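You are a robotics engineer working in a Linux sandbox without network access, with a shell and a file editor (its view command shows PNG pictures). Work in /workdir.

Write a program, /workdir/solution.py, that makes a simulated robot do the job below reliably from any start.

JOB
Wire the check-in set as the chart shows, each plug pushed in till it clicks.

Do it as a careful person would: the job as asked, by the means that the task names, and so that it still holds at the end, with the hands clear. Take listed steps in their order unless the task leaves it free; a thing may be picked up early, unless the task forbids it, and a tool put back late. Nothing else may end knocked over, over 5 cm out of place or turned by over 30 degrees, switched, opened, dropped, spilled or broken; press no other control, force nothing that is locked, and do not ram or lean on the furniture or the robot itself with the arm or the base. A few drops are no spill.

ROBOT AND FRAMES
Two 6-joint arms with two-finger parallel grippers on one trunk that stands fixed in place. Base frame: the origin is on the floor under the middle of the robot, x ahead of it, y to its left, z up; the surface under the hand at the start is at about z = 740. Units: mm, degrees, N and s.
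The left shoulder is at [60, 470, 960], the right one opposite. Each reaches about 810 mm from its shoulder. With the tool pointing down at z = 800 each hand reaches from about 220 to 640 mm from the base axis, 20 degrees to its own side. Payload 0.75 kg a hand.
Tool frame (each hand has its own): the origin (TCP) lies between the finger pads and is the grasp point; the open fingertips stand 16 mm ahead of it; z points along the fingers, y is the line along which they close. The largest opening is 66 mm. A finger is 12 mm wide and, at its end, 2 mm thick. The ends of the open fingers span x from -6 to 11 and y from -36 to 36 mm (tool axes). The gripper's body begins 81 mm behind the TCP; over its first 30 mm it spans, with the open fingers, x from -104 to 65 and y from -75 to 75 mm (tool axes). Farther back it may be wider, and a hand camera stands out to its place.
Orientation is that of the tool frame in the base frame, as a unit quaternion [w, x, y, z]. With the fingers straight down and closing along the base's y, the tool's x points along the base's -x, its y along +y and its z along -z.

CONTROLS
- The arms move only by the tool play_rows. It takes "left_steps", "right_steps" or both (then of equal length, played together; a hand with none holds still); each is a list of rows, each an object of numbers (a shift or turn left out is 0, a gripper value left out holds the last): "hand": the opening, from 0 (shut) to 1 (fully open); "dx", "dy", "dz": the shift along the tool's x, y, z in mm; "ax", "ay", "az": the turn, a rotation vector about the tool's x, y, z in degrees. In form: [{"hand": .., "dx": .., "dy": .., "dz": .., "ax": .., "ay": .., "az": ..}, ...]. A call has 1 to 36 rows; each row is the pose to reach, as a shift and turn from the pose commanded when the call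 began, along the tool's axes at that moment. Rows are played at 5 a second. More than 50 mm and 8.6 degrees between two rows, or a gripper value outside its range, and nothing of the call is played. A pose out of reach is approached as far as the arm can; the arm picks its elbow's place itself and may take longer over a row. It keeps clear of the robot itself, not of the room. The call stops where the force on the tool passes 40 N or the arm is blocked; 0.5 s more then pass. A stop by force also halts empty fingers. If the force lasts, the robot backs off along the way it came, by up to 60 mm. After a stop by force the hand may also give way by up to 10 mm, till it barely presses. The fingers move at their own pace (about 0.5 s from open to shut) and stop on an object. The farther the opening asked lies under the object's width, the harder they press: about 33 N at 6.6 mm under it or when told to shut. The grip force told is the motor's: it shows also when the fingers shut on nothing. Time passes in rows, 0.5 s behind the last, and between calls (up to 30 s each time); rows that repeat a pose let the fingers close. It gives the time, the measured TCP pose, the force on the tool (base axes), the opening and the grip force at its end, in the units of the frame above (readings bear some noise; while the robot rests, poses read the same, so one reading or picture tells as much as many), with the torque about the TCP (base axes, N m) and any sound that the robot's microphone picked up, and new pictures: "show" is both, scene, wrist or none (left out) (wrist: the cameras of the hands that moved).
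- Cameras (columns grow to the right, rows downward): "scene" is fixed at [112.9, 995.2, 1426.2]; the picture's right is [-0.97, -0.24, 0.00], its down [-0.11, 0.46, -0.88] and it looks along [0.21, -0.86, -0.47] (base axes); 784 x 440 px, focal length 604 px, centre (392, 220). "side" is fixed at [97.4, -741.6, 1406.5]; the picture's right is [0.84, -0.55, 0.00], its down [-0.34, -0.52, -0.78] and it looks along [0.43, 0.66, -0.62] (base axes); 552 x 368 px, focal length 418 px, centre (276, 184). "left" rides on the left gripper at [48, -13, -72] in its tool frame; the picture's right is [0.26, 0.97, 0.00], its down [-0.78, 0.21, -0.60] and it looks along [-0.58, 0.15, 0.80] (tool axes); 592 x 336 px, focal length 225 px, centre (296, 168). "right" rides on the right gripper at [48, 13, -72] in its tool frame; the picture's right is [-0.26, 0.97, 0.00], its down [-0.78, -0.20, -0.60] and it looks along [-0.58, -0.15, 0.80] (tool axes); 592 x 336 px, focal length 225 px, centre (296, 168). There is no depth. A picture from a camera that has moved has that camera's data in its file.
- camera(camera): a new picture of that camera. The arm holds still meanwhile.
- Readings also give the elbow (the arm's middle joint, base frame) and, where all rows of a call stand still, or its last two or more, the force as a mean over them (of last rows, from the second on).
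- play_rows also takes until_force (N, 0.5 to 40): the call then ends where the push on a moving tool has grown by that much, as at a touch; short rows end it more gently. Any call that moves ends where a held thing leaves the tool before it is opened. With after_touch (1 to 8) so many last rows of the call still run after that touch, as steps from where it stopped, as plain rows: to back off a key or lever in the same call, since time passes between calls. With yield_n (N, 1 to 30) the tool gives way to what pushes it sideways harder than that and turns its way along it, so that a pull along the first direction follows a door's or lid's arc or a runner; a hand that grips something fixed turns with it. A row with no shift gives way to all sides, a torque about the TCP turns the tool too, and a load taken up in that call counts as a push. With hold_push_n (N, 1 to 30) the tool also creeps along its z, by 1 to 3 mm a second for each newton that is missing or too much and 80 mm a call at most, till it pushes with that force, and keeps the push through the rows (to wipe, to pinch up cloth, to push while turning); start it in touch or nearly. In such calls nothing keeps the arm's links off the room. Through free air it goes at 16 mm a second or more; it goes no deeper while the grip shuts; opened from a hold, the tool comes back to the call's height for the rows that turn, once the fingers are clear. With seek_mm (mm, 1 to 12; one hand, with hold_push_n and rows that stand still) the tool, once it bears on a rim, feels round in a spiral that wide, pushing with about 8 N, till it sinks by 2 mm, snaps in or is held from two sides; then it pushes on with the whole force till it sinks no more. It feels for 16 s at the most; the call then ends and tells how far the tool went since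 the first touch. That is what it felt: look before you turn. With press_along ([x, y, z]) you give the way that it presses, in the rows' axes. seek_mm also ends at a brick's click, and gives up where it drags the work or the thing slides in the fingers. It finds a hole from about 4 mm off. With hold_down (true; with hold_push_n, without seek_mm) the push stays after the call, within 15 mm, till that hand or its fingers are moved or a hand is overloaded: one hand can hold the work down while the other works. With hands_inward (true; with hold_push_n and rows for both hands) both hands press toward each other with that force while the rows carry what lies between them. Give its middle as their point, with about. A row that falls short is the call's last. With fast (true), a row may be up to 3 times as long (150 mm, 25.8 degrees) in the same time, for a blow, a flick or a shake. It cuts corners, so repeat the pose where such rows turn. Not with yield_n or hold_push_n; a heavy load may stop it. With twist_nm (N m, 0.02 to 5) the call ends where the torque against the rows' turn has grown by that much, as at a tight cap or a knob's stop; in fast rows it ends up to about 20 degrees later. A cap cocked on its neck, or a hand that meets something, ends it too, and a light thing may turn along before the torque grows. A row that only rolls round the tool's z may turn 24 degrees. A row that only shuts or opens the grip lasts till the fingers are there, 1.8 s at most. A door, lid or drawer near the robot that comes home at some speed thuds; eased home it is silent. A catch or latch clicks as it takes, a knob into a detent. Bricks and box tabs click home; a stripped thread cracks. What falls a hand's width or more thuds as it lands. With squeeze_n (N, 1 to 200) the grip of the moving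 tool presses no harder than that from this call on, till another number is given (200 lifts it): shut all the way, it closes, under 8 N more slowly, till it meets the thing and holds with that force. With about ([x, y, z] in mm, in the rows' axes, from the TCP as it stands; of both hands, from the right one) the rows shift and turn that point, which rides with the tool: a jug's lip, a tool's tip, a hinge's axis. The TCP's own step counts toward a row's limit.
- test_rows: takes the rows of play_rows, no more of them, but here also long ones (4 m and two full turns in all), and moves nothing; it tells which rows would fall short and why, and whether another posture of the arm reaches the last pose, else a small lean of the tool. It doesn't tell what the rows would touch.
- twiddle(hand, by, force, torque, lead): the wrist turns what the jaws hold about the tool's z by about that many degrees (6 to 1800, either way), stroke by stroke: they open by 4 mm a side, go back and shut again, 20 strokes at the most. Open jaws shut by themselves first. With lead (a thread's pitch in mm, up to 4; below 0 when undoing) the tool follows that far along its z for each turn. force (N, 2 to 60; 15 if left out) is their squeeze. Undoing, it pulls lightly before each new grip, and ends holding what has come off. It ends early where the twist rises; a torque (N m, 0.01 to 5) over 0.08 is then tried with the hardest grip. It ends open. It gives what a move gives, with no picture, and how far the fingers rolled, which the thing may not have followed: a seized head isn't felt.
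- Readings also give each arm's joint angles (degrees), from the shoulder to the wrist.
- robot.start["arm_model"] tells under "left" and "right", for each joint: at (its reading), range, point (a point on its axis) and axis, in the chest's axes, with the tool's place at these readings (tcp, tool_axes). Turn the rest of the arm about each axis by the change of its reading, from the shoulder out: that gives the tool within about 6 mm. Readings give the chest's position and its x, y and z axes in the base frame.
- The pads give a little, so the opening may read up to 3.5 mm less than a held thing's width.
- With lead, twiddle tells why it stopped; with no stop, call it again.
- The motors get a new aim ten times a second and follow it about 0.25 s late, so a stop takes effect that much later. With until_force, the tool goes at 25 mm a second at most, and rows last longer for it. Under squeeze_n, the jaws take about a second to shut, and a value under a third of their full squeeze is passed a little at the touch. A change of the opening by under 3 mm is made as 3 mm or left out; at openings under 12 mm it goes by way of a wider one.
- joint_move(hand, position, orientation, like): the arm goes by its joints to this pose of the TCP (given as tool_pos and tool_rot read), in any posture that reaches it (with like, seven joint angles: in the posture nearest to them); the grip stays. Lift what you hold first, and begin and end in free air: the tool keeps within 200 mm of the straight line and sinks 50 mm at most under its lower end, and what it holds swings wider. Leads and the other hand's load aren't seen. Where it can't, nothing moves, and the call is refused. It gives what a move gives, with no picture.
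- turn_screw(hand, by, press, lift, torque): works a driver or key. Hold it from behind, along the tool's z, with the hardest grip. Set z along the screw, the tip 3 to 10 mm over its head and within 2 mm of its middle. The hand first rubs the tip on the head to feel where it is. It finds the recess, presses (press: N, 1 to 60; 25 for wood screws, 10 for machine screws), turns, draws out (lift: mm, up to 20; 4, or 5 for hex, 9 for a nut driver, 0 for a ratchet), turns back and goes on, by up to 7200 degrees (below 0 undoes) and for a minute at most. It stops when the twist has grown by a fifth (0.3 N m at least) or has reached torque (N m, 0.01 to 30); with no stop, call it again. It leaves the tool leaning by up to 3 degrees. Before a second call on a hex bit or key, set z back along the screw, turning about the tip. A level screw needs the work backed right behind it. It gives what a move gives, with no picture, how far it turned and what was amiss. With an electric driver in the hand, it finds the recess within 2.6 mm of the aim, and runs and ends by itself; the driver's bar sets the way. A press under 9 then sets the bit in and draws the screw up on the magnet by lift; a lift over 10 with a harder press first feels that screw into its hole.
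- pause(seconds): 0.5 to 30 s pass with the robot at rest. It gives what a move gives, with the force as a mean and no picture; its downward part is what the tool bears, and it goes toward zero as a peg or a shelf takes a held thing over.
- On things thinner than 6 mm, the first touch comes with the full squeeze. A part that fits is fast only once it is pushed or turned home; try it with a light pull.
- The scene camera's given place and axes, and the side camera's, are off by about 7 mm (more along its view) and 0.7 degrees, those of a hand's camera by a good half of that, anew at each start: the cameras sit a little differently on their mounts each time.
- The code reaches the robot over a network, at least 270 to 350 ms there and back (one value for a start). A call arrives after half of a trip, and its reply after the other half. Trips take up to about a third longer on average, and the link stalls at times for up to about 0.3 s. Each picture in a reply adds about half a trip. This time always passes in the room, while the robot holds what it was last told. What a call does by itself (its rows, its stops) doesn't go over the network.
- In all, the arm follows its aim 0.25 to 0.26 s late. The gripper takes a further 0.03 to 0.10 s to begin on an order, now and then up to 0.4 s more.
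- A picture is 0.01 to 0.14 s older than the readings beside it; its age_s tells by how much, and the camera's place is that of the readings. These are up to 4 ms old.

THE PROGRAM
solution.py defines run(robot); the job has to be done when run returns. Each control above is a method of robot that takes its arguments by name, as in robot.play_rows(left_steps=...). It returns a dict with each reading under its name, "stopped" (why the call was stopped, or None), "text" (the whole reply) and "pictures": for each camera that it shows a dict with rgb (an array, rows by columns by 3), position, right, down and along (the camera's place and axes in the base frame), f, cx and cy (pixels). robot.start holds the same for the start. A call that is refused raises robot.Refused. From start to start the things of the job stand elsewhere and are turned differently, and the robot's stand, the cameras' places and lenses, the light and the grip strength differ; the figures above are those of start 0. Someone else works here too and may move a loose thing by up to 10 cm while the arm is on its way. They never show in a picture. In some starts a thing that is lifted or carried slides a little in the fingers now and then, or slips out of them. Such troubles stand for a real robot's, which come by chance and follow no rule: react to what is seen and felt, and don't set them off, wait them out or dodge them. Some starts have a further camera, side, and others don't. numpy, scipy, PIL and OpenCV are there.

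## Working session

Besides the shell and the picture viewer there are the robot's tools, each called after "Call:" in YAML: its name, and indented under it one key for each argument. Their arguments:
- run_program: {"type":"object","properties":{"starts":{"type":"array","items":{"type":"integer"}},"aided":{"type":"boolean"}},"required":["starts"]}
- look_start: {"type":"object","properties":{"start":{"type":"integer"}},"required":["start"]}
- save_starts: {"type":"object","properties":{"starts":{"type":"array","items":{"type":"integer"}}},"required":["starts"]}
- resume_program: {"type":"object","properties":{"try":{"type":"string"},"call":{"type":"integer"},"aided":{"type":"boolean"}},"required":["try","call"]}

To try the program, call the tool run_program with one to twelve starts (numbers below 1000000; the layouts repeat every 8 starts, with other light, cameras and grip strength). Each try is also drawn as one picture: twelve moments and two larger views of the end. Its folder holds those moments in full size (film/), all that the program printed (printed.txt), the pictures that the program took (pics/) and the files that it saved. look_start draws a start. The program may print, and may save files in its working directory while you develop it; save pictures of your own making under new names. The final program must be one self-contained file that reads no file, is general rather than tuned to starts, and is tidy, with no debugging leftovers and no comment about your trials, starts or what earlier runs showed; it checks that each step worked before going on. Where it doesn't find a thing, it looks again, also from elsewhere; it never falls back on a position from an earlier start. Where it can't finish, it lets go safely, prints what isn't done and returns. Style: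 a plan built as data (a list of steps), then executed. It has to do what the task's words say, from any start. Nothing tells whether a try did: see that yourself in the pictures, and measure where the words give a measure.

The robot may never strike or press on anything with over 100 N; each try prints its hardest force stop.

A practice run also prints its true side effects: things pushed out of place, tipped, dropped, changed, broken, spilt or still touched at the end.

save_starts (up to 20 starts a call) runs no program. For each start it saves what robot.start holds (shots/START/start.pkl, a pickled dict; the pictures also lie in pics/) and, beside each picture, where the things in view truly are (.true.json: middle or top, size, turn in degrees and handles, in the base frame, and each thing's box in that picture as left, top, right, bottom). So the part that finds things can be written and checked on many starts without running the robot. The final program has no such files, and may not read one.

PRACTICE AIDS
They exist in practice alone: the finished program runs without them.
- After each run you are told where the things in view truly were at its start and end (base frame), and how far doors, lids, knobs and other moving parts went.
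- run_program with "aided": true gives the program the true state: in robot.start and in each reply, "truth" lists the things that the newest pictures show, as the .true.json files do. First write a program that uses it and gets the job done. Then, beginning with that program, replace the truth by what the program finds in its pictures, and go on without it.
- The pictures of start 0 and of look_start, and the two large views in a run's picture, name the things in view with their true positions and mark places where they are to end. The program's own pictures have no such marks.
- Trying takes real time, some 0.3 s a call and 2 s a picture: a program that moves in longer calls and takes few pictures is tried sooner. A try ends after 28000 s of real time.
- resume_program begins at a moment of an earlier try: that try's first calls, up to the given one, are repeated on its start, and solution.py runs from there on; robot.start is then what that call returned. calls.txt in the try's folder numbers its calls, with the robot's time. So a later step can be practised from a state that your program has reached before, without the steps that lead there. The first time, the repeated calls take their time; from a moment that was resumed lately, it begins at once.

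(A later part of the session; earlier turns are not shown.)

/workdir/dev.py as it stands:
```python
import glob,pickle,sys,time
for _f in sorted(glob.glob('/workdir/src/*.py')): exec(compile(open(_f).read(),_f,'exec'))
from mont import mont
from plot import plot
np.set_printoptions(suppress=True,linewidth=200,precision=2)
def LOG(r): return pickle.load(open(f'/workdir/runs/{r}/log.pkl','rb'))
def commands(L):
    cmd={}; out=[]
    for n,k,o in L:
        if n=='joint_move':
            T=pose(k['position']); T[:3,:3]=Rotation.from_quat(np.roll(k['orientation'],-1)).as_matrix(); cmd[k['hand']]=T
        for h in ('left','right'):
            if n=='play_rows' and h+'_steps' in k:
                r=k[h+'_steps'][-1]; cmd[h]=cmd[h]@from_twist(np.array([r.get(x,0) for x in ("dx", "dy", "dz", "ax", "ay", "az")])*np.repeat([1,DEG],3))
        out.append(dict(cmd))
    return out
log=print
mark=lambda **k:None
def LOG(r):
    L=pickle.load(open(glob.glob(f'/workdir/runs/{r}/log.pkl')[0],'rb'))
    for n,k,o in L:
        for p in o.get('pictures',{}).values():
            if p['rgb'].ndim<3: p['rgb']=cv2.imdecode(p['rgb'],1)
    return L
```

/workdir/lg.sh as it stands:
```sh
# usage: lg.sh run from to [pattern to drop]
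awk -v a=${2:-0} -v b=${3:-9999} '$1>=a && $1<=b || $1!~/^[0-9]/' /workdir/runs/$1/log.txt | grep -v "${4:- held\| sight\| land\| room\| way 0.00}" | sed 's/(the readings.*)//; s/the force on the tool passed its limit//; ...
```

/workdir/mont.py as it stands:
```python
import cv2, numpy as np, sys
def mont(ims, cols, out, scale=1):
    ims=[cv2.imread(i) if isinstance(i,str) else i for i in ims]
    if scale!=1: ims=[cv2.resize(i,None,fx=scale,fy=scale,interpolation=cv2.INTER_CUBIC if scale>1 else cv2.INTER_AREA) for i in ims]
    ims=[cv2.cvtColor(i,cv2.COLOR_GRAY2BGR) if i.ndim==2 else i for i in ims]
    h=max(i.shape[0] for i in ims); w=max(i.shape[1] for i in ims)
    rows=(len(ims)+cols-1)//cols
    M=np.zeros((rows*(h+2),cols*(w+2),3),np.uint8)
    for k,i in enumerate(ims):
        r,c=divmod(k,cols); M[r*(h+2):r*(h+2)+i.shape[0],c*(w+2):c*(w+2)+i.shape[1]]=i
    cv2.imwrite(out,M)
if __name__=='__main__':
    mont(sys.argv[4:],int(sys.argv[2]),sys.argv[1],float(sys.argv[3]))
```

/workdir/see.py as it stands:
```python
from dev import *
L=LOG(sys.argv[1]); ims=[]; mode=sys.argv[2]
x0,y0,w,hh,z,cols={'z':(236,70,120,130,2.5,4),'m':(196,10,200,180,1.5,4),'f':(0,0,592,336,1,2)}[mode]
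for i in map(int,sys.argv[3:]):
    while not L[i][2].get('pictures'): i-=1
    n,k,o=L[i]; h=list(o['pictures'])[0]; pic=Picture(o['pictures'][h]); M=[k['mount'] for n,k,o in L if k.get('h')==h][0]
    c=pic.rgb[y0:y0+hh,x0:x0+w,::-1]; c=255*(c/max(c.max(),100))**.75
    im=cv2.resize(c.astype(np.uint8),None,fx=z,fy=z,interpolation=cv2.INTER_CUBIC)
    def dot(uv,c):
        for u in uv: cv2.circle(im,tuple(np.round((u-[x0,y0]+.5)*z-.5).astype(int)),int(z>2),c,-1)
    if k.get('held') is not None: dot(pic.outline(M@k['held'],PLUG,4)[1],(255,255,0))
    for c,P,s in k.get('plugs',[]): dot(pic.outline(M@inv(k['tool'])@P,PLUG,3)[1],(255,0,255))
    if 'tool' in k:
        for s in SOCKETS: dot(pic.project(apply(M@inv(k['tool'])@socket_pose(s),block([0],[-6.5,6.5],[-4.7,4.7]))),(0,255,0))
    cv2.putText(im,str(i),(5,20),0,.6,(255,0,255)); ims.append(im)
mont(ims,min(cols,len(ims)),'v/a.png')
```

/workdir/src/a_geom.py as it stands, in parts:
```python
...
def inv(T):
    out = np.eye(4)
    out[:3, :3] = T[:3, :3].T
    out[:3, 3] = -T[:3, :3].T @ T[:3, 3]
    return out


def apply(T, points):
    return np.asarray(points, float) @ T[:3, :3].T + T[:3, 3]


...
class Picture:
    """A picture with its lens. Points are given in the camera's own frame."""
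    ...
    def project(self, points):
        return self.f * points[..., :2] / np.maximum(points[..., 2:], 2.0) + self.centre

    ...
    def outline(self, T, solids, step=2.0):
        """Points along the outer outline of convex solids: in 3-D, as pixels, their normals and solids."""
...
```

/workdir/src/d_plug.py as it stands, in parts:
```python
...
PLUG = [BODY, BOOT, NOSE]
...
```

View /workdir/runs/012_start7/film.png

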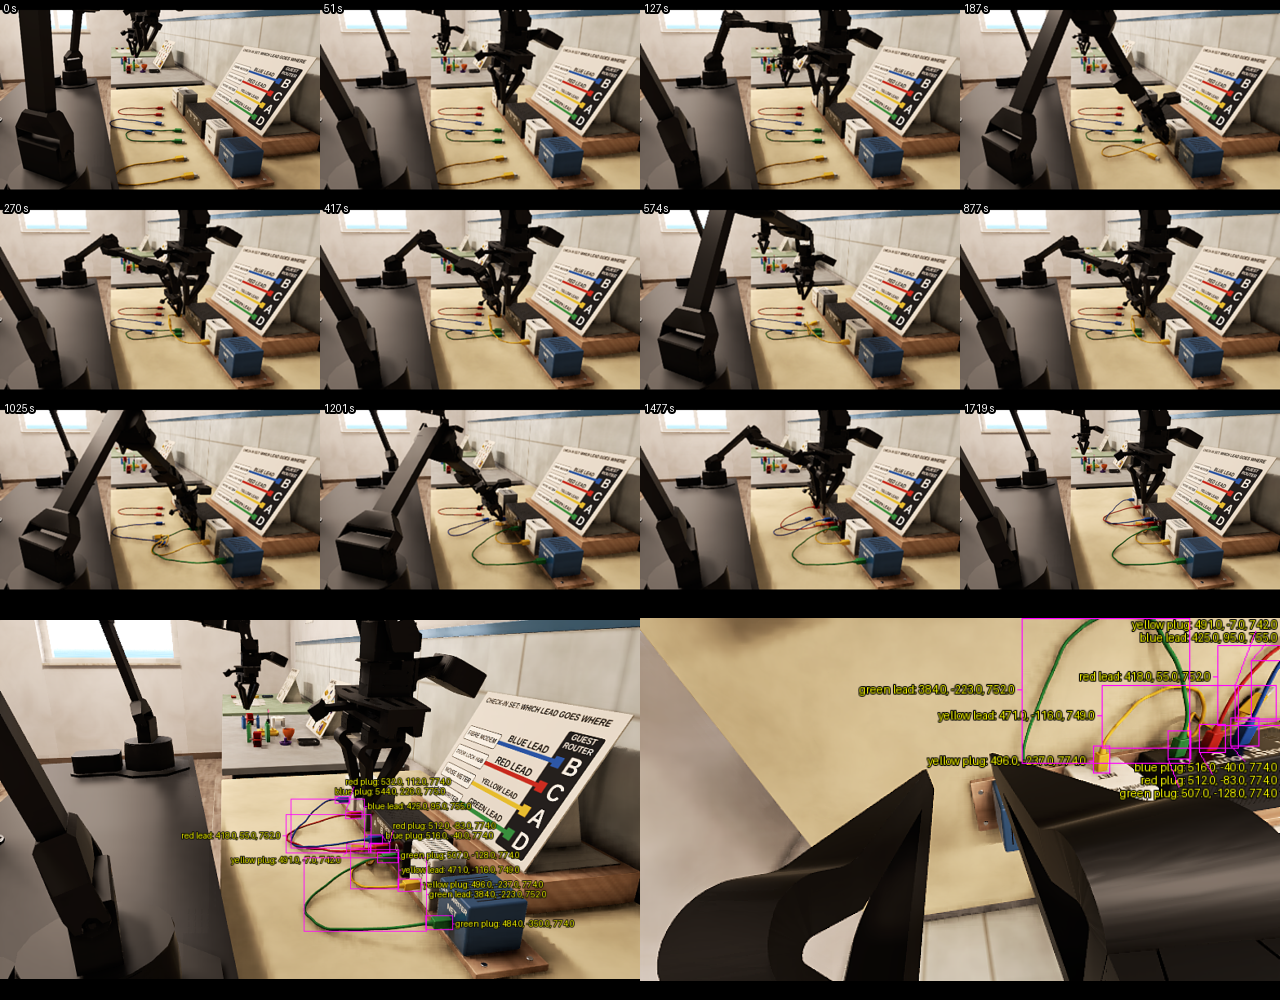

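```bash
cd /workdir && sh lg.sh 012_start7 98 112 xxx; sh lg.sh 012_start7 260 700 | grep -v lined | tail -75; python3 see.py 012_start7 z 107 108 136 145 157 181 42 48
```

```text
98 A yellow[-54.8 64.2 -33.9][ 4 -3 -2] direct 0.26 left 37
100 sight yellow[-54.3 64.5 -33.9][ 5 -11 0] 1.86
100 way 0.00 [0. 0. 0.] 717
100 room ((0.29285714285714287), -2, 7, 1.5)
101 sight yellow[-54.4 64.9 -34.6][ 6 -9 0] 1.86
103 land [ 3.7 1.6 12.4] [ 2.3 0. 12.4]
104 held [ 3.2 0.2 11.1] [-1.6 23. -0.9] 0.82 1 13.00
107 held [ 3.1 0.4 11.5] [-2. 21.6 -0.7] 0.98 1 13.00
108 held [ 3. 0.5 11.6] [-2. 21.3 -0.7] 0.97 1 13.00
109 lined [-6.3 -0.5 -0.3]
110 push 2 [ 3.1 -2.5 -1.3] [-18.4, 17.4, 3.8] None
111 STOP None [ 2.5 3.7 -10.8 1.4 3.1 1.3]
111 push 9 [ 3.2 -2.6 -1.5] [1.4, -9.6, 4.7] None
cpu 114
456 push 16 [ 7. 0.1 -0.9] [-14.9, 2.1, 2.5] None
457 push 23 [ 8.2 0.2 -0.7] [-15.9, 4.1, -4.8] None
458 STOP stopped in row 3 (right hand): at 40 N ; the commanded pose is now the measured one [-7.7 -3. -0.6 -4.8 -2.2 -0.1]
458 push 30 [ 8.5 0.1 -0.8] [-1.0, -1.2, 2.0] None
472 push 2 [0.3 6.5 0.9] [-13.9, -12.5, 4.0] None
474 TROUBLE the plug won't go into the socket
480 B blue[-51.5 22.5 -34.8][12 1 0] direct 0.08 right 27
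481 way 0.70 [-25. 0. 0.] 1928
494 push 2 [ 4.2 0.1 -0.8] [-13.7, -10.4, 5.2] None
495 push 9 [ 7.6 0.3 -0.5] [-22.1, -15.9, 5.5] None
496 push 16 [ 8.7 0.1 -0.2] [-16.1, -3.2, 0.7] None
497 push 23 [12.5 -0.2 -0.1] [-12.5, 8.4, -2.2] snap
502 C red[-104.2 181.5 -36.1][-14 1 9] direct inf right 18
502 rest 1.29 [-130. 20. -34.5] -10.00
514 C red[-128.1 19.3 -34.7][-26 1 5] direct 0.04 right 22
516 way 0.51 [-10. 20. 0.] 1249
522 TROUBLE the fingers don't hold the plug alone
528 C red[-139.6 -9.9 -34.9][-47 1 4] direct 0.04 right 22
529 way 0.76 [ 20. -30. 0.] 2009
542 push 2 [2.2 0.1 0.1] [-21.4, -15.5, 9.1] None
543 push 9 [5.1 0.1 0.2] [-29.0, -16.9, 8.1] None
544 push 16 [6. 0.2 0.3] [-29.7, -15.0, 4.6] None
545 push 23 [6.2 0.2 0.2] [-32.1, -10.5, 7.9] None
546 push 30 [7.4 0.3 0.3] [-37.4, -10.5, 7.2] None
551 push 2 [1.8 0.9 0.4] [-20.0, -16.4, 7.7] None
552 push 9 [5.4 0.6 0.7] [-23.3, -12.3, 7.7] None
553 push 16 [6.7 0.7 0.5] [-21.3, -6.3, 4.2] None
554 push 23 [10.2 0.7 0.5] [-25.4, -6.5, 3.2] snap
559 DOOR LOCK HUB red[-79.6 262.4 -34.3][51 1 -2] direct 0.04 left 22
569 push 2 [ 5.6 0.3 -0.7] [-20.2, 13.9, 4.2] None
570 push 9 [ 7.1 0.2 -0.7] [-23.4, 11.9, 5.8] None
571 STOP stopped in row 4 (left hand): at 40 N ; the commanded pose is now the measured one [ 2.9 -0.8 -2.5 1.7 -2.3 0. ]
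571 push 16 [ 7.7 0.3 -0.4] [-3.7, 3.1, 4.7] None
582 push 2 [ 5.3 0.1 -0.2] [-11.4, 6.3, 1.9] None
583 push 9 [ 6.5 0.1 -0.7] [-13.8, 4.2, 5.7] None
584 push 16 [ 8. 0. -0.8] [-20.4, 6.1, 4.5] None
585 push 23 [ 8.6 0.1 -0.8] [-20.3, -0.1, 7.7] None
586 push 30 [ 8.8 0.2 -1. ] [-24.3, 0.2, 8.0] None
591 push 2 [ 5.4 0.1 -0.6] [-16.6, 11.8, 3.1] None
592 push 9 [ 7.8 0. -0.7] [-25.5, 14.9, 4.3] None
593 push 16 [ 7.9 0.3 -0.7] [-28.6, 14.3, 3.2] None
594 STOP stopped in row 4 (left hand): at 40 N ; the commanded pose is now the measured one [ 4.1 -1.1 -3. 1.9 -2.2 0.5]
594 push 23 [10.1 -0.2 -0.6] [-2.1, 1.2, 2.7] None
596 STOP stopped in row 4 (left hand): at 40 N ; the commanded pose is now the measured one [-1.8 -5.8 6.8 -0.9 -1.2 -1.6]
597 STOP stopped in row 8 (left hand): at 40 N ; the commanded pose is now the measured one [-1.4 -3.9 2.8 -0.2 0.9 -1.7]
602 push 2 [ 6.2 -0.1 -0.9] [-11.6, 7.6, 6.6] None
603 push 9 [ 7.6 0.4 -0.7] [-1.3, -5.0, -1.9] None
604 push 16 [ 9.3 0. -0.9] [-3.4, -6.7, 0.3] None
605 push 23 [12.2 0.2 -1. ] [-29.0, 13.8, -0.6] snap
609 FIBRE MODEM blue[-73. 122.8 -34.9][20 2 1] direct 0.05 left 22
628 push 2 [ 6.1 -0.2 -1. ] [-22.2, 8.9, 4.9] None
629 push 9 [ 6.2 -0.1 -1.1] [-25.7, 9.5, 7.7] None
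630 push 16 [ 6.6 -0.1 -1.2] [-15.9, 3.2, 11.1] None
631 push 23 [ 6.7 -0. -1.8] [-30.4, 8.2, 11.8] None
632 STOP stopped in row 5 (left hand): at 40 N ; the commanded pose is now the measured one [ 3.3 -1.3 -2.9 2.2 -4.7 -0.5]
632 push 30 [ 6.3 -0.3 -1.4] [0.0, 0.3, 3.6] None
640 push 2 [ 6.4 -0.1 -1. ] [-20.0, 8.3, 2.4] None
641 push 9 [ 7.5 0. -1.4] [-22.6, 7.8, 6.8] None
642 push 16 [ 9. 0. -1.8] [-32.3, 10.4, 6.9] None
643 push 23 [ 9.4 0.2 -1.9] [-19.9, 1.1, 7.2] None
644 push 30 [ 9.9 0.2 -2.1] [-16.9, -2.2, 6.8] None
652 push 2 [ 6.6 0.2 -0.8] [-18.5, 7.1, 3.6] None
653 push 9 [ 6.8 0.3 -0.9] [-23.6, 7.6, 4.3] None
654 push 16 [ 8.1 0.5 -0.9] [-27.0, 6.9, 6.8] None
655 push 23 [10.6 0.1 -1.2] [-30.3, 7.4, 4.9] None
656 STOP stopped in row 2 (left hand): at 40 N ; the commanded pose is now the measured one [ 3.2 -1.4 -3.4 1.7 -3.3 -0.2]
656 push 30 [11.8 0. -1.2] [1.0, -0.4, 1.2] None
658 STOP stopped in row 5 (left hand): at 40 N ; the commanded pose is now the measured one [-1.3 -4.8 5.5 -1. -1.2 -1.1]
667 push 2 [ 1.8 -3.2 -4.3] [-20.0, 8.4, 5.4] None
668 push 9 [ 2.4 -3.6 -5.7] [-20.4, 5.8, 11.1] None
673 push 2 [ 6.8 -0. -1.4] [-17.3, 7.7, 4.4] None
674 push 9 [ 8.1 0.1 -1.9] [-19.7, 6.5, 5.0] None
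675 push 16 [11.3 0.3 -1.8] [-25.6, 7.7, 1.6] None
676 push 23 [13.1 0.1 -1.9] [-6.5, -4.3, 0.8] snap
cpu 114
```

View /workdir/v/a.png

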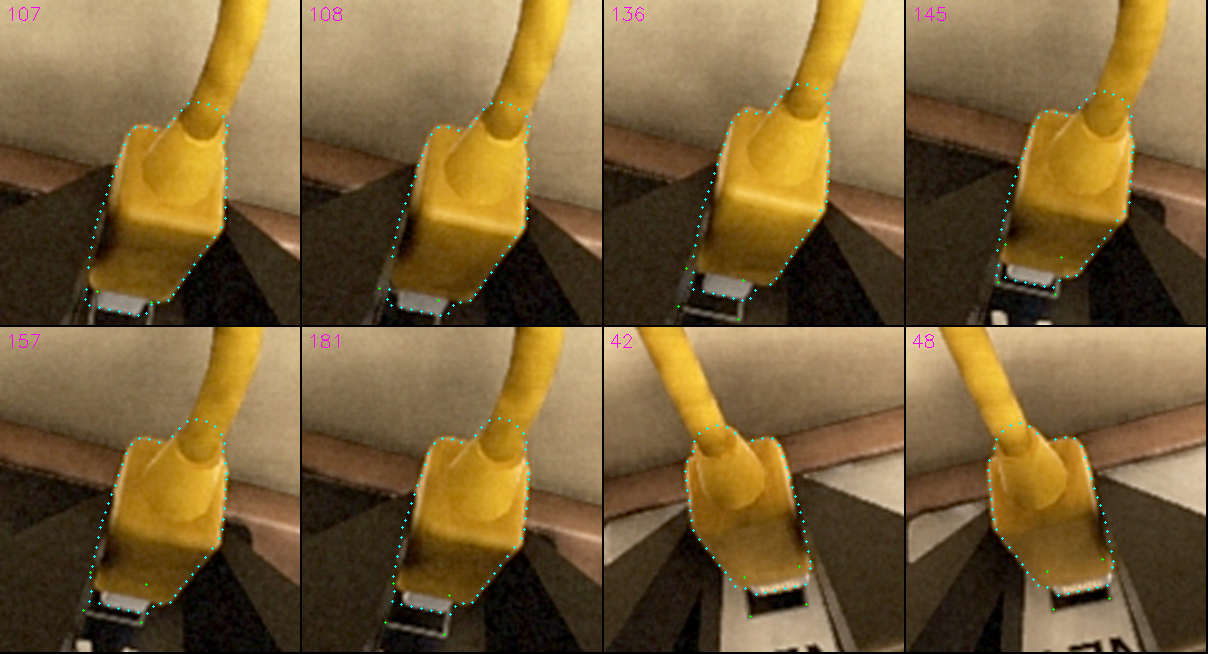

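```bash
cd /workdir && sh lg.sh 012_start7 52 82 xxx; python3 - <<'E'
from dev import *
L=LOG('012_start7')
ims=[]
def crop(i,colour,near=None):
    n,k,o=L[i]
    if not o.get('pictures') or 'plugs' not in k: return
    h=k['h']; pic=Picture(o['pictures'][h])
    for c,P,s in k['plugs']:
        if c!=colour: continue
        T=k['mount']@inv(k['tool'])@P
        uv=pic.project(apply(T,[8,0,0])); r=pic.f/T[2,3]*28
        M=np.array([[100/r,0,100-uv[0]*100/r],[0,100/r,100-uv[1]*100/r]])
        im=cv2.warpAffine(pic.rgb[...,::-1].astype(np.uint8),M,(200,200),flags=cv2.INTER_CUBIC)
        cv2.putText(im,str(i),(5,20),0,.6,(255,0,255)); ims.append(im)
for i in range(20,130): crop(i,'yellow')
mont(ims[:30],6,'v/a.png')
E
```

```text
52 push 16 [11.2 0.2 0.1] [-18.0, -4.1, 5.1] snap
56 A yellow[ -65.4 -198. -34.6][-54 1 3] direct inf left 27
56 rest 2.27 [-190. 60. -34.5] 10.00
57 sight yellow[ -65.2 -198. -34.7][-56 0 -2] 1.66
57 way 0.11 [ 0. -5. 0.] 237
57 room ((0.29285714285714287), -2, 7, 1.5)
61 sight yellow[ -59.9 -195.4 -32.9][-54 6 -11] 1.63
63 land [-0.8 -2. 18.7] [ 1.8 0. 12.2]
64 held [ 0.3 -0.2 20.7] [ 0.5 24.7 -0.2] 1.00 1 13.90
72 A yellow[-186.3 69.5 -34.5][46 -1 2] direct 0.23 left 32
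74 sight yellow[-186.1 70.1 -34.1][ 47 -11 7] 1.97
74 way 0.00 [0. 0. 0.] 325
74 room ((0.29285714285714287), -2, 7, 1.5)
75 sight yellow[-186. 70.5 -33.4][ 47 -10 8] 1.78
76 land [ 2. 1.8 13.4] [ 2.1 0. 12.3]
77 held [ 2.4 0.2 13.2] [-1.2 23.7 -1.1] 0.90 1 13.00
80 held [ 1.9 0.4 14. ] [-1.2 21. -0.5] 0.98 1 13.00
81 held [ 1.5 0.5 14.5] [-1.3 20.3 -0.3] 0.98 1 13.00
82 lined [-4.2 -1.1 0.4]
cpu 114
```

View /workdir/v/a.png

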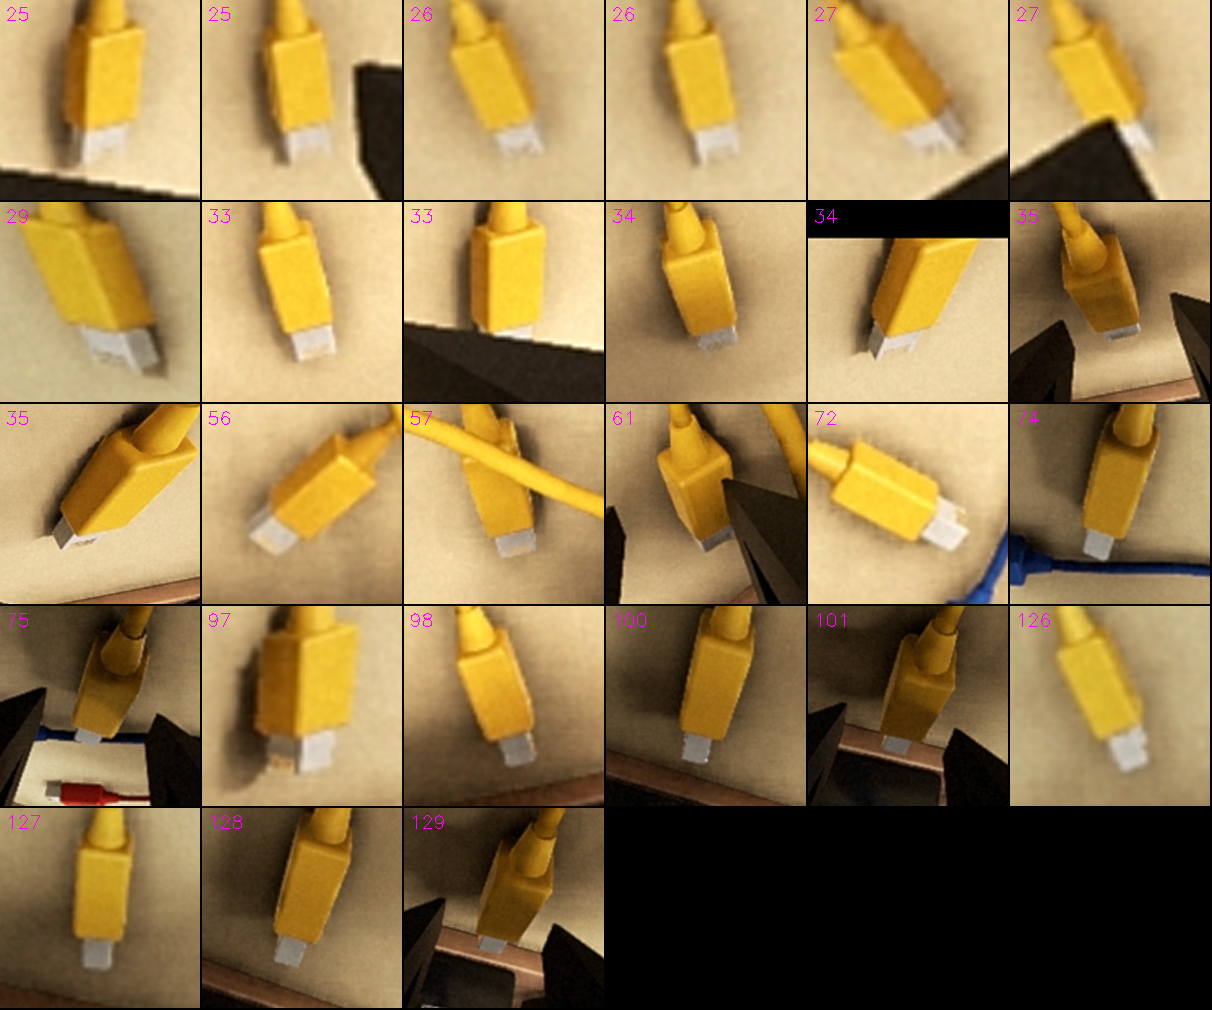

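```bash
cd /workdir && sh lg.sh 012_start4 20 300 " held\| sight\| land\| room\| way 0.00\|lined\|push.*None"
```

```text
25 blue[-137.8 -13.5 -34.5][-36 4 -2] blue[-58. 109. -34.5][-10 2 12] red[-170.5 290. -35. ][33 -1 -4] red[-150.7 280.4 -34.7][ 55 1 -12] green[-80.9 73.7 -34.7][6 4 8] g
25 order 0.94 ['B', 'D', 'DOOR LOCK HUB', 'FIBRE MODEM', 'A', 'NOISE METER', 'CARD WRITER', 'C']
26 B blue[-137.7 -13.8 -34.7][-34 0 1] direct 0.04 left 22
27 way 0.27 [-10. 10. 0.] 595
31 TROUBLE the plug is not where it was
34 B blue[-152.2 -29.8 -33.8][-40 1 8] direct 0.04 left 22
35 way 0.23 [-10. 5. 0.] 268
74 push 9 [10.6 0.1 -0.1] [-19.0, 11.0, 3.5] snap
78 D green[-80. 74.1 -35.3][11 2 -2] direct inf right 37
78 rest 2.02 [-175. 60. -34.5] 30.00
89 D green[-174.8 60.7 -34.6][31 1 -4] direct 1.31 right 37
102 push 16 [12. 0.1 0.5] [-4.7, 11.2, -3.8] snap
107 DOOR LOCK HUB red[-187.1 249.2 -34.6][64 -1 -1] direct 0.04 left 22
122 push 9 [10.7 0.1 -0.2] [-16.6, 4.0, 4.6] snap
126 FIBRE MODEM blue[-32.1 106.5 -34.7][14 1 -2] direct 0.17 left 18
139 push 23 [12.3 -0.1 -1. ] [-28.0, -0.1, 2.5] snap
144 A yellow[-153.1 -162. -34.9][ 2 0 -1] direct inf left 18
144 rest 0.86 [-160. 20. -34.5] 50.00
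156 A yellow[-156.3 17.9 -34.6][41 0 0] direct 0.04 left 22
157 way 0.44 [-15. 5. 0.] 1778
161 TROUBLE the plug is not where it was
164 A yellow[-144.4 16. -34.8][38 0 -1] direct 0.04 left 22
165 way 0.50 [-15. 10. 0.] 1560
181 push 23 [12.1 -0.4 -1.6] [-30.5, 10.3, 2.5] snap
186 NOISE METER yellow[-145.1 -235.4 -34.6][-74 0 2] direct 0.04 right 22
199 push 23 [12.4 0. 0.1] [-27.0, -9.9, 0.3] snap
203 CARD WRITER green[-44.5 -47.4 -33.8][-6 1 2] direct inf right 18
203 rest 1.32 [-145. -140. -34.5] -50.00
209 TROUBLE the fingers don't hold the plug alone
213 CARD WRITER green[-25. -32.3 -34.6][ 0 0 -1] direct inf right 18
213 TROUBLE the plug lies out of reach
214 CARD WRITER green[-24.7 -32.3 -34.7][ 0 0 -1] direct inf right 18
214 TROUBLE the plug lies out of reach
215 CARD WRITER green[-24.8 -32.3 -34.9][0 0 0] direct inf right 18
215 TROUBLE the plug lies out of reach
216 CARD WRITER green[-24.8 -32.3 -35.2][ 0 0 -1] direct inf right 18
216 TROUBLE the plug lies out of reach
217 CARD WRITER green[-24.7 -32.3 -35.4][ 0 0 -2] direct inf right 18
217 TROUBLE the plug lies out of reach
218 CARD WRITER green[-24.5 -32.4 -35.5][ 0 0 -2] direct inf right 18
218 TROUBLE the plug lies out of reach
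219 C red[-128.3 248.9 -34.7][104 0 -3] direct 0.30 left 27
220 way 0.49 [15. 10. 0.] 272
226 TROUBLE the fingers don't hold the plug alone
230 C red[-80.4 246.7 -34.7][79 -1 -1] direct 0.09 left 27
231 way 0.13 [-10. -5. 0.] 471
241 TROUBLE the fingers don't hold the plug alone
245 C red[-63.1 240.1 -34.7][70 0 -2] direct inf left 18
245 TROUBLE the plug lies out of reach
246 C red[-63.1 240.1 -34.8][70 -1 -2] direct inf left 18
246 TROUBLE the plug lies out of reach
247 C red[-63. 240.1 -35. ][70 0 -2] direct inf left 18
247 TROUBLE the plug lies out of reach
248 C red[-62.9 240.1 -35.1][70 -1 -2] direct inf left 18
248 TROUBLE the plug lies out of reach
249 C red[-62.8 240.2 -35.2][70 -1 -2] direct inf left 18
249 TROUBLE the plug lies out of reach
cpu 51
```

View /workdir/runs/012_start4/film.png

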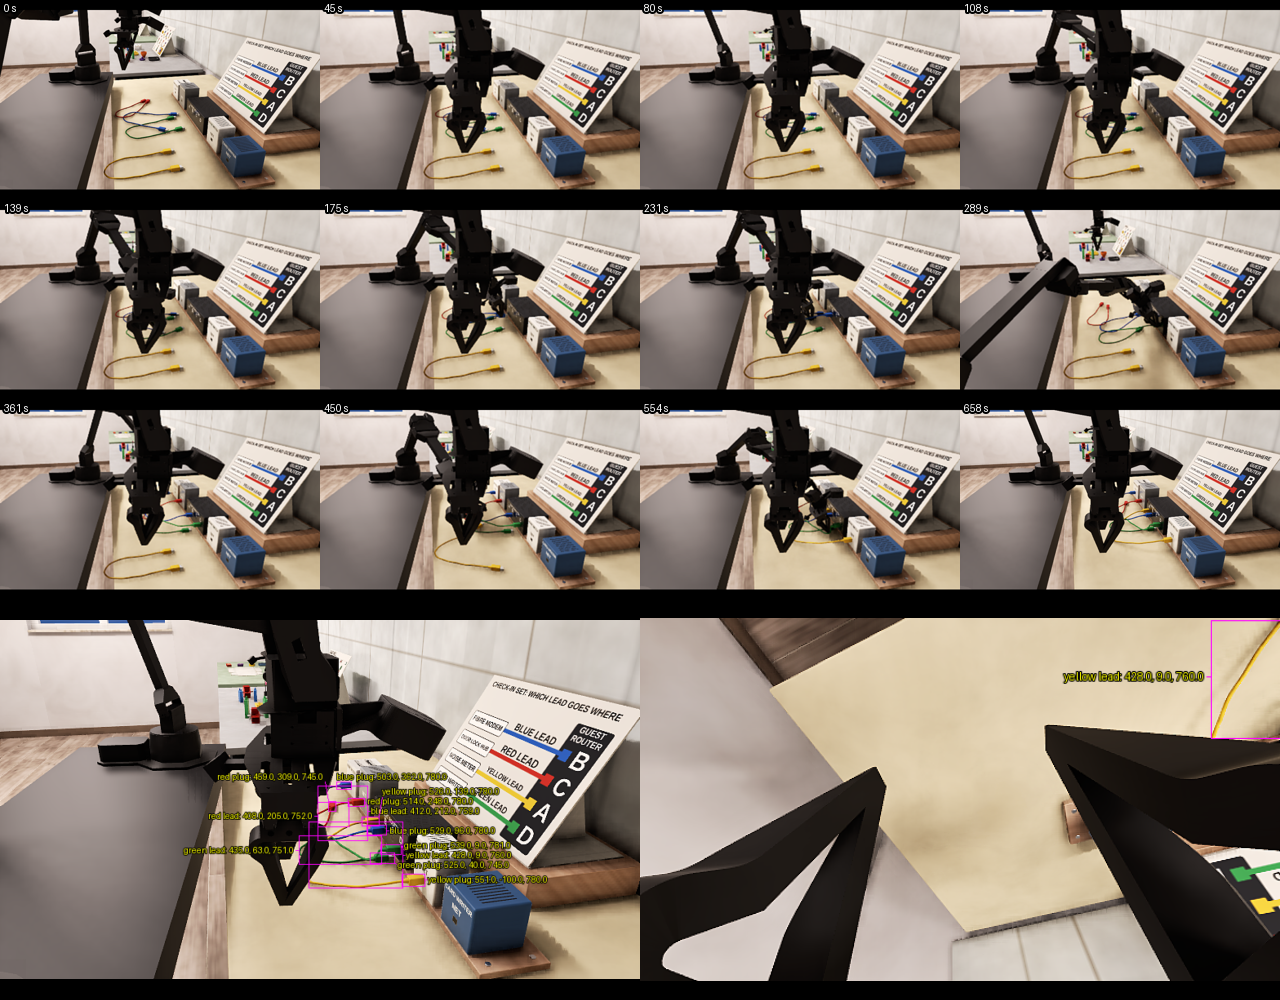

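```bash
cd /workdir && sh lg.sh 012_start4 26 36 xxx;  sh lg.sh 012_start4 156 170 xxx; sh lg.sh 012_start4 203 213 xxx; sh lg.sh 012_start4 219 245 xxx; cat > see2.py <<'E'
from dev import *
ims=[]
for a in sys.argv[1:]:
    if '_' in a: L=LOG(a); continue
    i=int(a)
    while not L[i][2].get('pictures'): i-=1
    n,k,o=L[i]; h=list(o['pictures'])[0]; pic=Picture(o['pictures'][h]); M=[k['mount'] for n,k,o in L if k.get('h')==h][0]
    x0,y0,w,hh,z=146,0,300,230,1
    c=pic.rgb[y0:y0+hh,x0:x0+w,::-1]; c=255*(c/max(c.max(),100))**.75
    im=np.ascontiguousarray(c.astype(np.uint8))
    def dot(uv,c):
        for u in uv: cv2.circle(im,tuple(np.round((u-[x0,y0]+.5)*z-.5).astype(int)),0,c,-1)
    if k.get('held') is not None: dot(pic.outline(M@k['held'],PLUG,3)[1],(255,255,0))
    for c,P,s in k.get('plugs',[]): dot(pic.outline(M@inv(k['tool'])@P,PLUG,3)[1],(255,0,255))
    cv2.putText(im,str(i),(5,20),0,.6,(255,0,255)); ims.append(im)
mont(ims,min(4,len(ims)),'v/a.png')
E
python3 see2.py 012_start4 26 27 31 34 156 157 161 164 203 204 208 209 219 220 225 226 231 237 240 241
```

```text
26 B blue[-137.7 -13.8 -34.7][-34 0 1] direct 0.04 left 22
27 sight blue[-137.5 -13.8 -35. ][-34 0 0] 2.00
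27 way 0.27 [-10. 10. 0.] 595
27 room ((0.29285714285714287), -2, 7, 1.5)
31 TROUBLE the plug is not where it was
34 B blue[-152.2 -29.8 -33.8][-40 1 8] direct 0.04 left 22
35 sight blue[-151.7 -29.1 -34.2][-40 1 4] 2.00
35 way 0.23 [-10. 5. 0.] 268
35 room ((0.29285714285714287), -2, 7, 1.5)
cpu 51
156 A yellow[-156.3 17.9 -34.6][41 0 0] direct 0.04 left 22
157 sight yellow[-156. 18. -34.6][42 0 0] 2.00
157 way 0.44 [-15. 5. 0.] 1778
157 room ((0.29285714285714287), -2, 7, 1.5)
161 TROUBLE the plug is not where it was
164 A yellow[-144.4 16. -34.8][38 0 -1] direct 0.04 left 22
165 sight yellow[-144. 16.3 -34.7][39 0 1] 2.00
165 way 0.50 [-15. 10. 0.] 1560
165 room ((0.29285714285714287), -2, 7, 1.5)
169 sight yellow[-143.9 16. -35. ][39 -1 0] 1.98
170 land [ 1.8 0.6 12.3] [ 1.7 -0. 12.1]
cpu 51
203 CARD WRITER green[-44.5 -47.4 -33.8][-6 1 2] direct inf right 18
203 rest 1.32 [-145. -140. -34.5] -50.00
205 sight green[-45.4 -47.7 -33.6][-6 -2 1] 1.55
205 way 0.00 [0. 0. 0.] 36
205 room ((0.29285714285714287), -2, 7, 1.5)
206 sight green[-44.9 -47.6 -33.6][-7 0 1] 1.91
208 land [14.3 9.3 30.7] [ 1.8 0. 12.2]
209 TROUBLE the fingers don't hold the plug alone
213 CARD WRITER green[-25. -32.3 -34.6][ 0 0 -1] direct inf right 18
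213 TROUBLE the plug lies out of reach
cpu 51
219 C red[-128.3 248.9 -34.7][104 0 -3] direct 0.30 left 27
220 sight red[-128. 248.9 -35. ][104 0 0] 1.74
220 way 0.49 [15. 10. 0.] 272
220 room ((0.29285714285714287), -2, 7, 1.5)
224 sight hidden
225 land [ 6.8 1.3 20.1] [ 1.9 0. 12.2]
226 TROUBLE the fingers don't hold the plug alone
230 C red[-80.4 246.7 -34.7][79 -1 -1] direct 0.09 left 27
231 sight red[-80.2 246.8 -34.8][79 -3 -1] 1.98
231 way 0.13 [-10. -5. 0.] 471
231 room ((0.29285714285714287), -2, 7, 1.5)
235 sight red[-80. 247.5 -34. ][78 -4 -1] 1.99
236 land [ 1.1 1.8 12.2] [ 1.9 0. 12.2]
237 held [ 0.2 -0.1 13.5] [-0.8 25.6 -0.6] 0.83 1 13.90
239 STOP stopped in row 8 (left hand): the held thing left the tool; the commanded pose is now the measured one [-0.2 -2.1 -0.5 0.1 -0.1 0.3]
241 TROUBLE the fingers don't hold the plug alone
245 C red[-63.1 240.1 -34.7][70 0 -2] direct inf left 18
245 TROUBLE the plug lies out of reach
cpu 51
```

View /workdir/v/a.png

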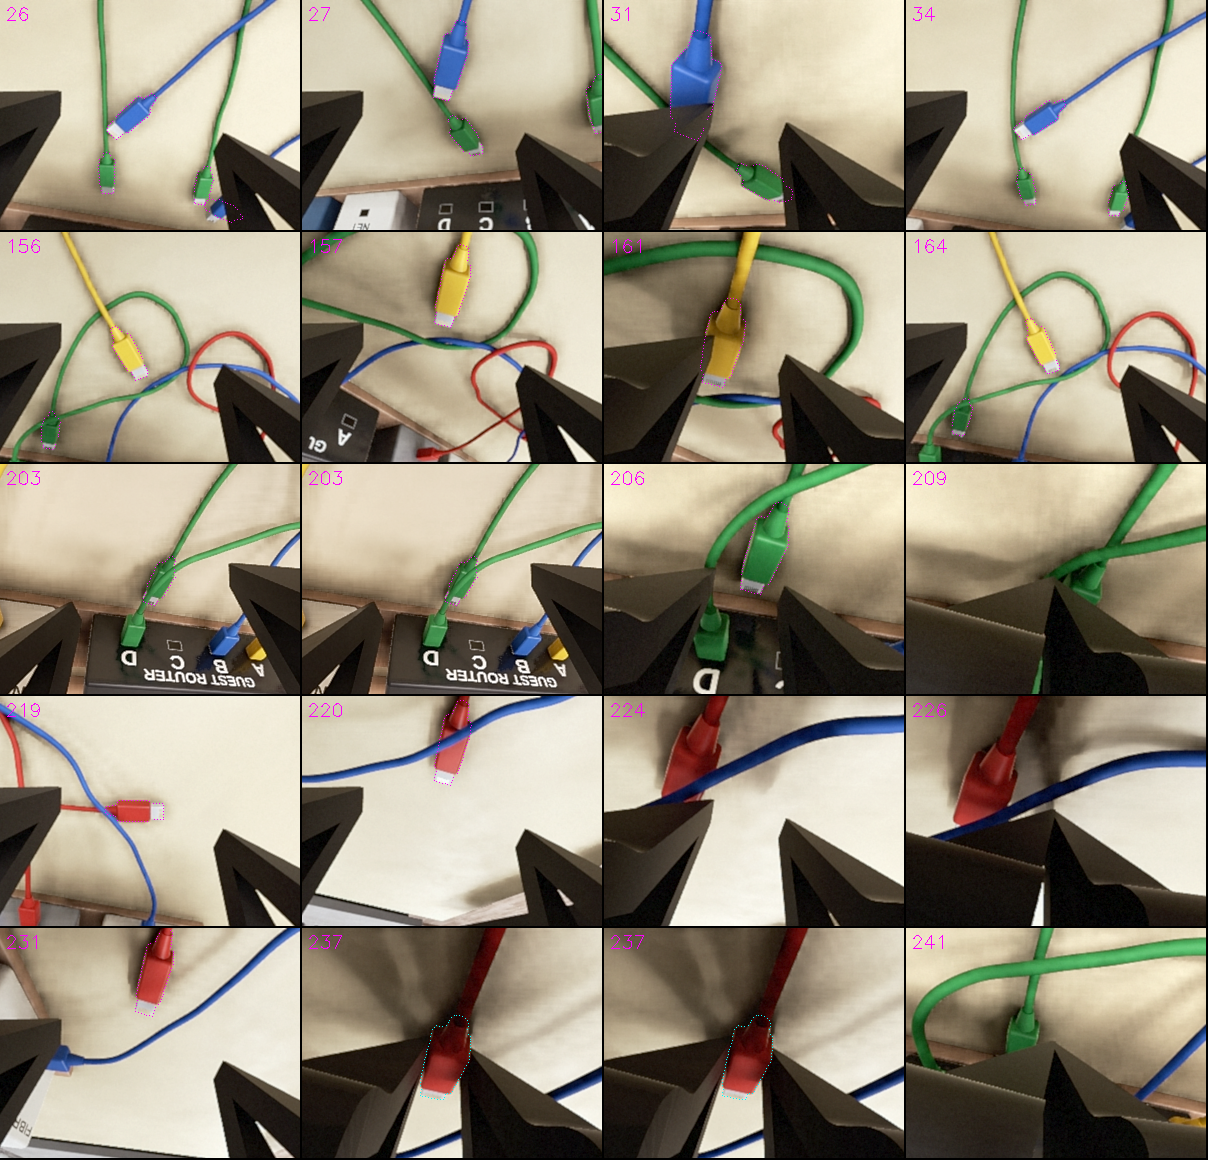

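```bash
cd /workdir && for s in 0 3 5; do echo == $s; sh lg.sh 012_start$s 20 400 " held \[\| sight\| land\| room\| way 0.00\|lined\|push\|chart\|^.. \[\|^.. blue" | cut -c1-130; done; for s in 2 6; do echo == $s; grep "STOP\|TROUBLE\|order" runs/012_start$s/log.txt | cut -c1-200; done
```

```text
== 0
23 order 1.31 ['B', 'D', 'A', 'CARD WRITER', 'FIBRE MODEM', 'DOOR LOCK HUB', 'C', 'NOISE METER']
24 B blue[-108.9 96.6 -34.9][-16 1 0] direct inf right 18
24 rest 0.40 [-160. -20. -34.5] -50.00
36 B blue[-161.4 -19.3 -34.7][-47 0 11] direct 0.04 right 22
52 D green[-110.7 -88.8 -35.4][36 0 -3] direct 0.35 right 18
67 A yellow[ -45. -253.6 -34.6][-53 1 2] direct 0.18 right 32
89 CARD WRITER green[ -39. -149.5 -34.7][-18 2 7] direct 0.40 right 18
106 FIBRE MODEM blue[-83.9 182.9 -35. ][22 1 -1] direct 0.04 left 22
122 DOOR LOCK HUB red[-110.9 327.4 -35. ][-31 1 4] direct 0.27 left 18
147 C red[-144.1 228.7 -34.6][63 0 -3] direct inf right 18
147 rest 0.69 [-190. -40. -34.5] -50.00
148 way 0.21 [-5. 10. 0.] 363
152 TROUBLE the plug is not where it was
155 C red[-126.5 219.8 -36. ][57 0 -1] direct inf right 18
155 rest 0.69 [-190. -40. -34.5] -50.00
156 way 0.32 [-5. 15. 0.] 781
160 TROUBLE the plug is not where it was
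163 C red[-113.9 212.7 -35.1][51 0 -2] direct inf right 18
163 rest 0.68 [-175. -40. -34.5] -50.00
164 way 0.56 [-5. 25. 0.] 906
170 TROUBLE the fingers don't hold the plug alone
174 C red[-74.2 180.6 -34.6][25 0 -1] direct inf right 18
174 rest 0.82 [-190. 60. -34.5] -30.00
175 way 0.44 [-30. -20. 0.] 630
189 C red[-166.4 39. -34.6][-73 5 0] direct 0.27 right 18
191 way 0.51 [-20. 5. 0.] 768
197 TROUBLE the fingers don't hold the plug alone
204 C red[-147.9 33.7 -34.6][-63 1 -1] direct 0.14 right 18
205 way 0.53 [40. 0. 0.] 1771
231 NOISE METER yellow[-162.7 -241.9 -34.5][-86 1 1] direct 0.16 right 22
232 way 0.14 [ 0. -5. 0.] 133
cpu 44
== 3
25 order 0.94 ['B', 'CARD WRITER', 'D', 'FIBRE MODEM', 'DOOR LOCK HUB', 'C', 'NOISE METER', 'A']
26 B blue[-98. 64.3 -35. ][2 3 0] direct 0.46 right 37
109 CARD WRITER green[-106.2 -110.9 -35.1][13 2 -4] direct 0.21 right 18
124 D green[-143. -27.6 -36.1][45 1 -3] direct 0.12 right 18
148 FIBRE MODEM blue[-98.9 154.8 -35.7][25 1 1] direct 0.04 left 22
168 DOOR LOCK HUB red[-189.5 289.2 -35.4][14 1 -2] direct 0.18 left 22
183 C red[-165.1 199.8 -35.3][22 0 1] direct inf right 18
183 rest 1.09 [-160. 20. -34.5] -10.00
184 way 0.66 [-20. 20. 0.] 1963
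188 TROUBLE the plug is not where it was
191 C red[-135.1 151. -34.7][-21 0 7] direct inf right 18
191 rest 0.78 [-145. -20. -34.5] -50.00
203 C red[-77. -9.6 -34.6][-27 5 1] direct 0.05 right 22
219 NOISE METER yellow[-196.3 -266.9 -35.1][-49 1 4] direct 0.04 right 22
239 A yellow[ -65.5 -161.4 -34.6][-25 3 2] direct inf left 27
239 rest 1.53 [-190. 20. -34.5] 10.00
240 way 0.22 [-5. 15. 0.] 546
244 TROUBLE the plug is not where it was
247 A yellow[ -54.9 -185.5 -34.6][-25 1 4] direct inf left 27
247 rest 1.57 [-190. 20. -34.5] 10.00
248 way 0.41 [ 5. -15. 0.] 227
254 STOP stopped in row 5 (right hand): at 41 N ; the commanded pose is now the measured one [ 0.2 1.6 -1.8 -1.7 -3.9 1.1]
254 TROUBLE the fingers can't get down to the plug
257 A yellow[ -48.7 -178.2 -35. ][-35 1 4] direct inf left 27
257 rest 1.57 [-190. 20. -34.5] 10.00
258 way 0.21 [ -5. -10. 0.] 85
262 TROUBLE the plug is not where it was
265 A yellow[ -34.2 -167.8 -35.2][-44 2 2] direct inf left 27
265 rest 1.57 [-190. 20. -34.5] 10.00
271 STOP stopped in row 9 (right hand): at 40 N ; the commanded pose is now the measured one [ 0.2 -6.2 -1.3 -1.4 2. 0.2]
277 A yellow[-164.6 25.5 -34.5][ 2 3 -3] direct 0.22 left 32
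279 way 0.37 [ -5. -15. 0.] 1379
283 TROUBLE the plug is not where it was
286 A yellow[-170.5 42.4 -33.7][15 -1 9] direct 0.23 left 32
287 way 0.53 [ -5. -25. 0.] 850
cpu 72
== 5
27 order 4.33 ['CARD WRITER', 'FIBRE MODEM', 'NOISE METER', 'A', 'D', 'B', 'C', 'DOOR LOCK HUB']
28 CARD WRITER green[-54.6 -45.3 -34.6][-3 1 -1] direct 0.57 right 32
47 FIBRE MODEM blue[-89.9 -33.9 -34.7][ 8 1 -7] direct 0.25 left 18
48 way 0.23 [10. -5. 0.] 830
79 NOISE METER yellow[-118.4 -281.8 -34.7][27 0 -2] direct 0.36 right 18
80 way 0.50 [-15. -10. 0.] 885
107 A yellow[-158.1 -199.9 -35.6][20 0 -2] direct inf left 18
107 rest 0.61 [-160. 20. -34.5] 50.00
108 way 0.32 [20. 10. 0.] 2550
114 TROUBLE the fingers don't hold the plug alone
119 A yellow[-156.8 -163.8 -34.6][46 0 0] direct inf left 18
119 rest 0.55 [-175. 20. -34.5] 50.00
120 way 0.15 [ 5. -5. 0.] 1326
135 A yellow[-170.7 22.1 -34.6][92 -1 -2] direct 0.32 left 22
136 way 0.14 [0. 5. 0.] 776
155 D green[-63.1 41.8 -34.6][35 2 -1] direct 1.00 right 37
157 way 0.12 [ 0. -10. 0.] 798
161 TROUBLE the plug is not where it was
165 D green[-86.9 54.2 -34.6][47 0 -2] direct 0.46 right 37
167 way 0.38 [-10. -30. 0.] 771
174 TROUBLE the fingers don't hold the plug alone
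180 D green[-128. 64.5 -34.4][81 1 1] direct 0.46 right 37
182 way 0.50 [20. 0. 0.] 796
203 B blue[-80.5 -28.9 -34.3][-61 0 10] direct 0.04 left 22
239 C red[-77.3 181.9 -34.6][-7 0 0] direct 0.28 left 22
255 DOOR LOCK HUB red[-53.6 277.3 -34.5][40 1 1] direct 0.04 left 22
256 way 0.39 [-25. -10. 0.] 268
cpu 43
== 2
26 order 2.53 ['B', 'C', 'D', 'A', 'CARD WRITER', 'NOISE METER', 'DOOR LOCK HUB', 'FIBRE MODEM']
193 STOP stopped in row 4 (left hand): the force on the tool passed its limit at 40 N (the readings are from after the stop); the commanded pose is now the measured one [ 3.8 -0.8 -3.1  2.4 -3.3  0.6]
241 TROUBLE the plug won't go into the socket
== 6
27 order 0.76 ['B', 'A', 'CARD WRITER', 'NOISE METER', 'D', 'C', 'DOOR LOCK HUB', 'FIBRE MODEM']
66 TROUBLE row 3 steps farther than a row can; nothing moved
107 STOP stopped in row 2 (right hand): the arm was blocked; the commanded pose is now the measured one [-8.2 -1.3 -2.6 -4.1 -0.3 -0.7]
```

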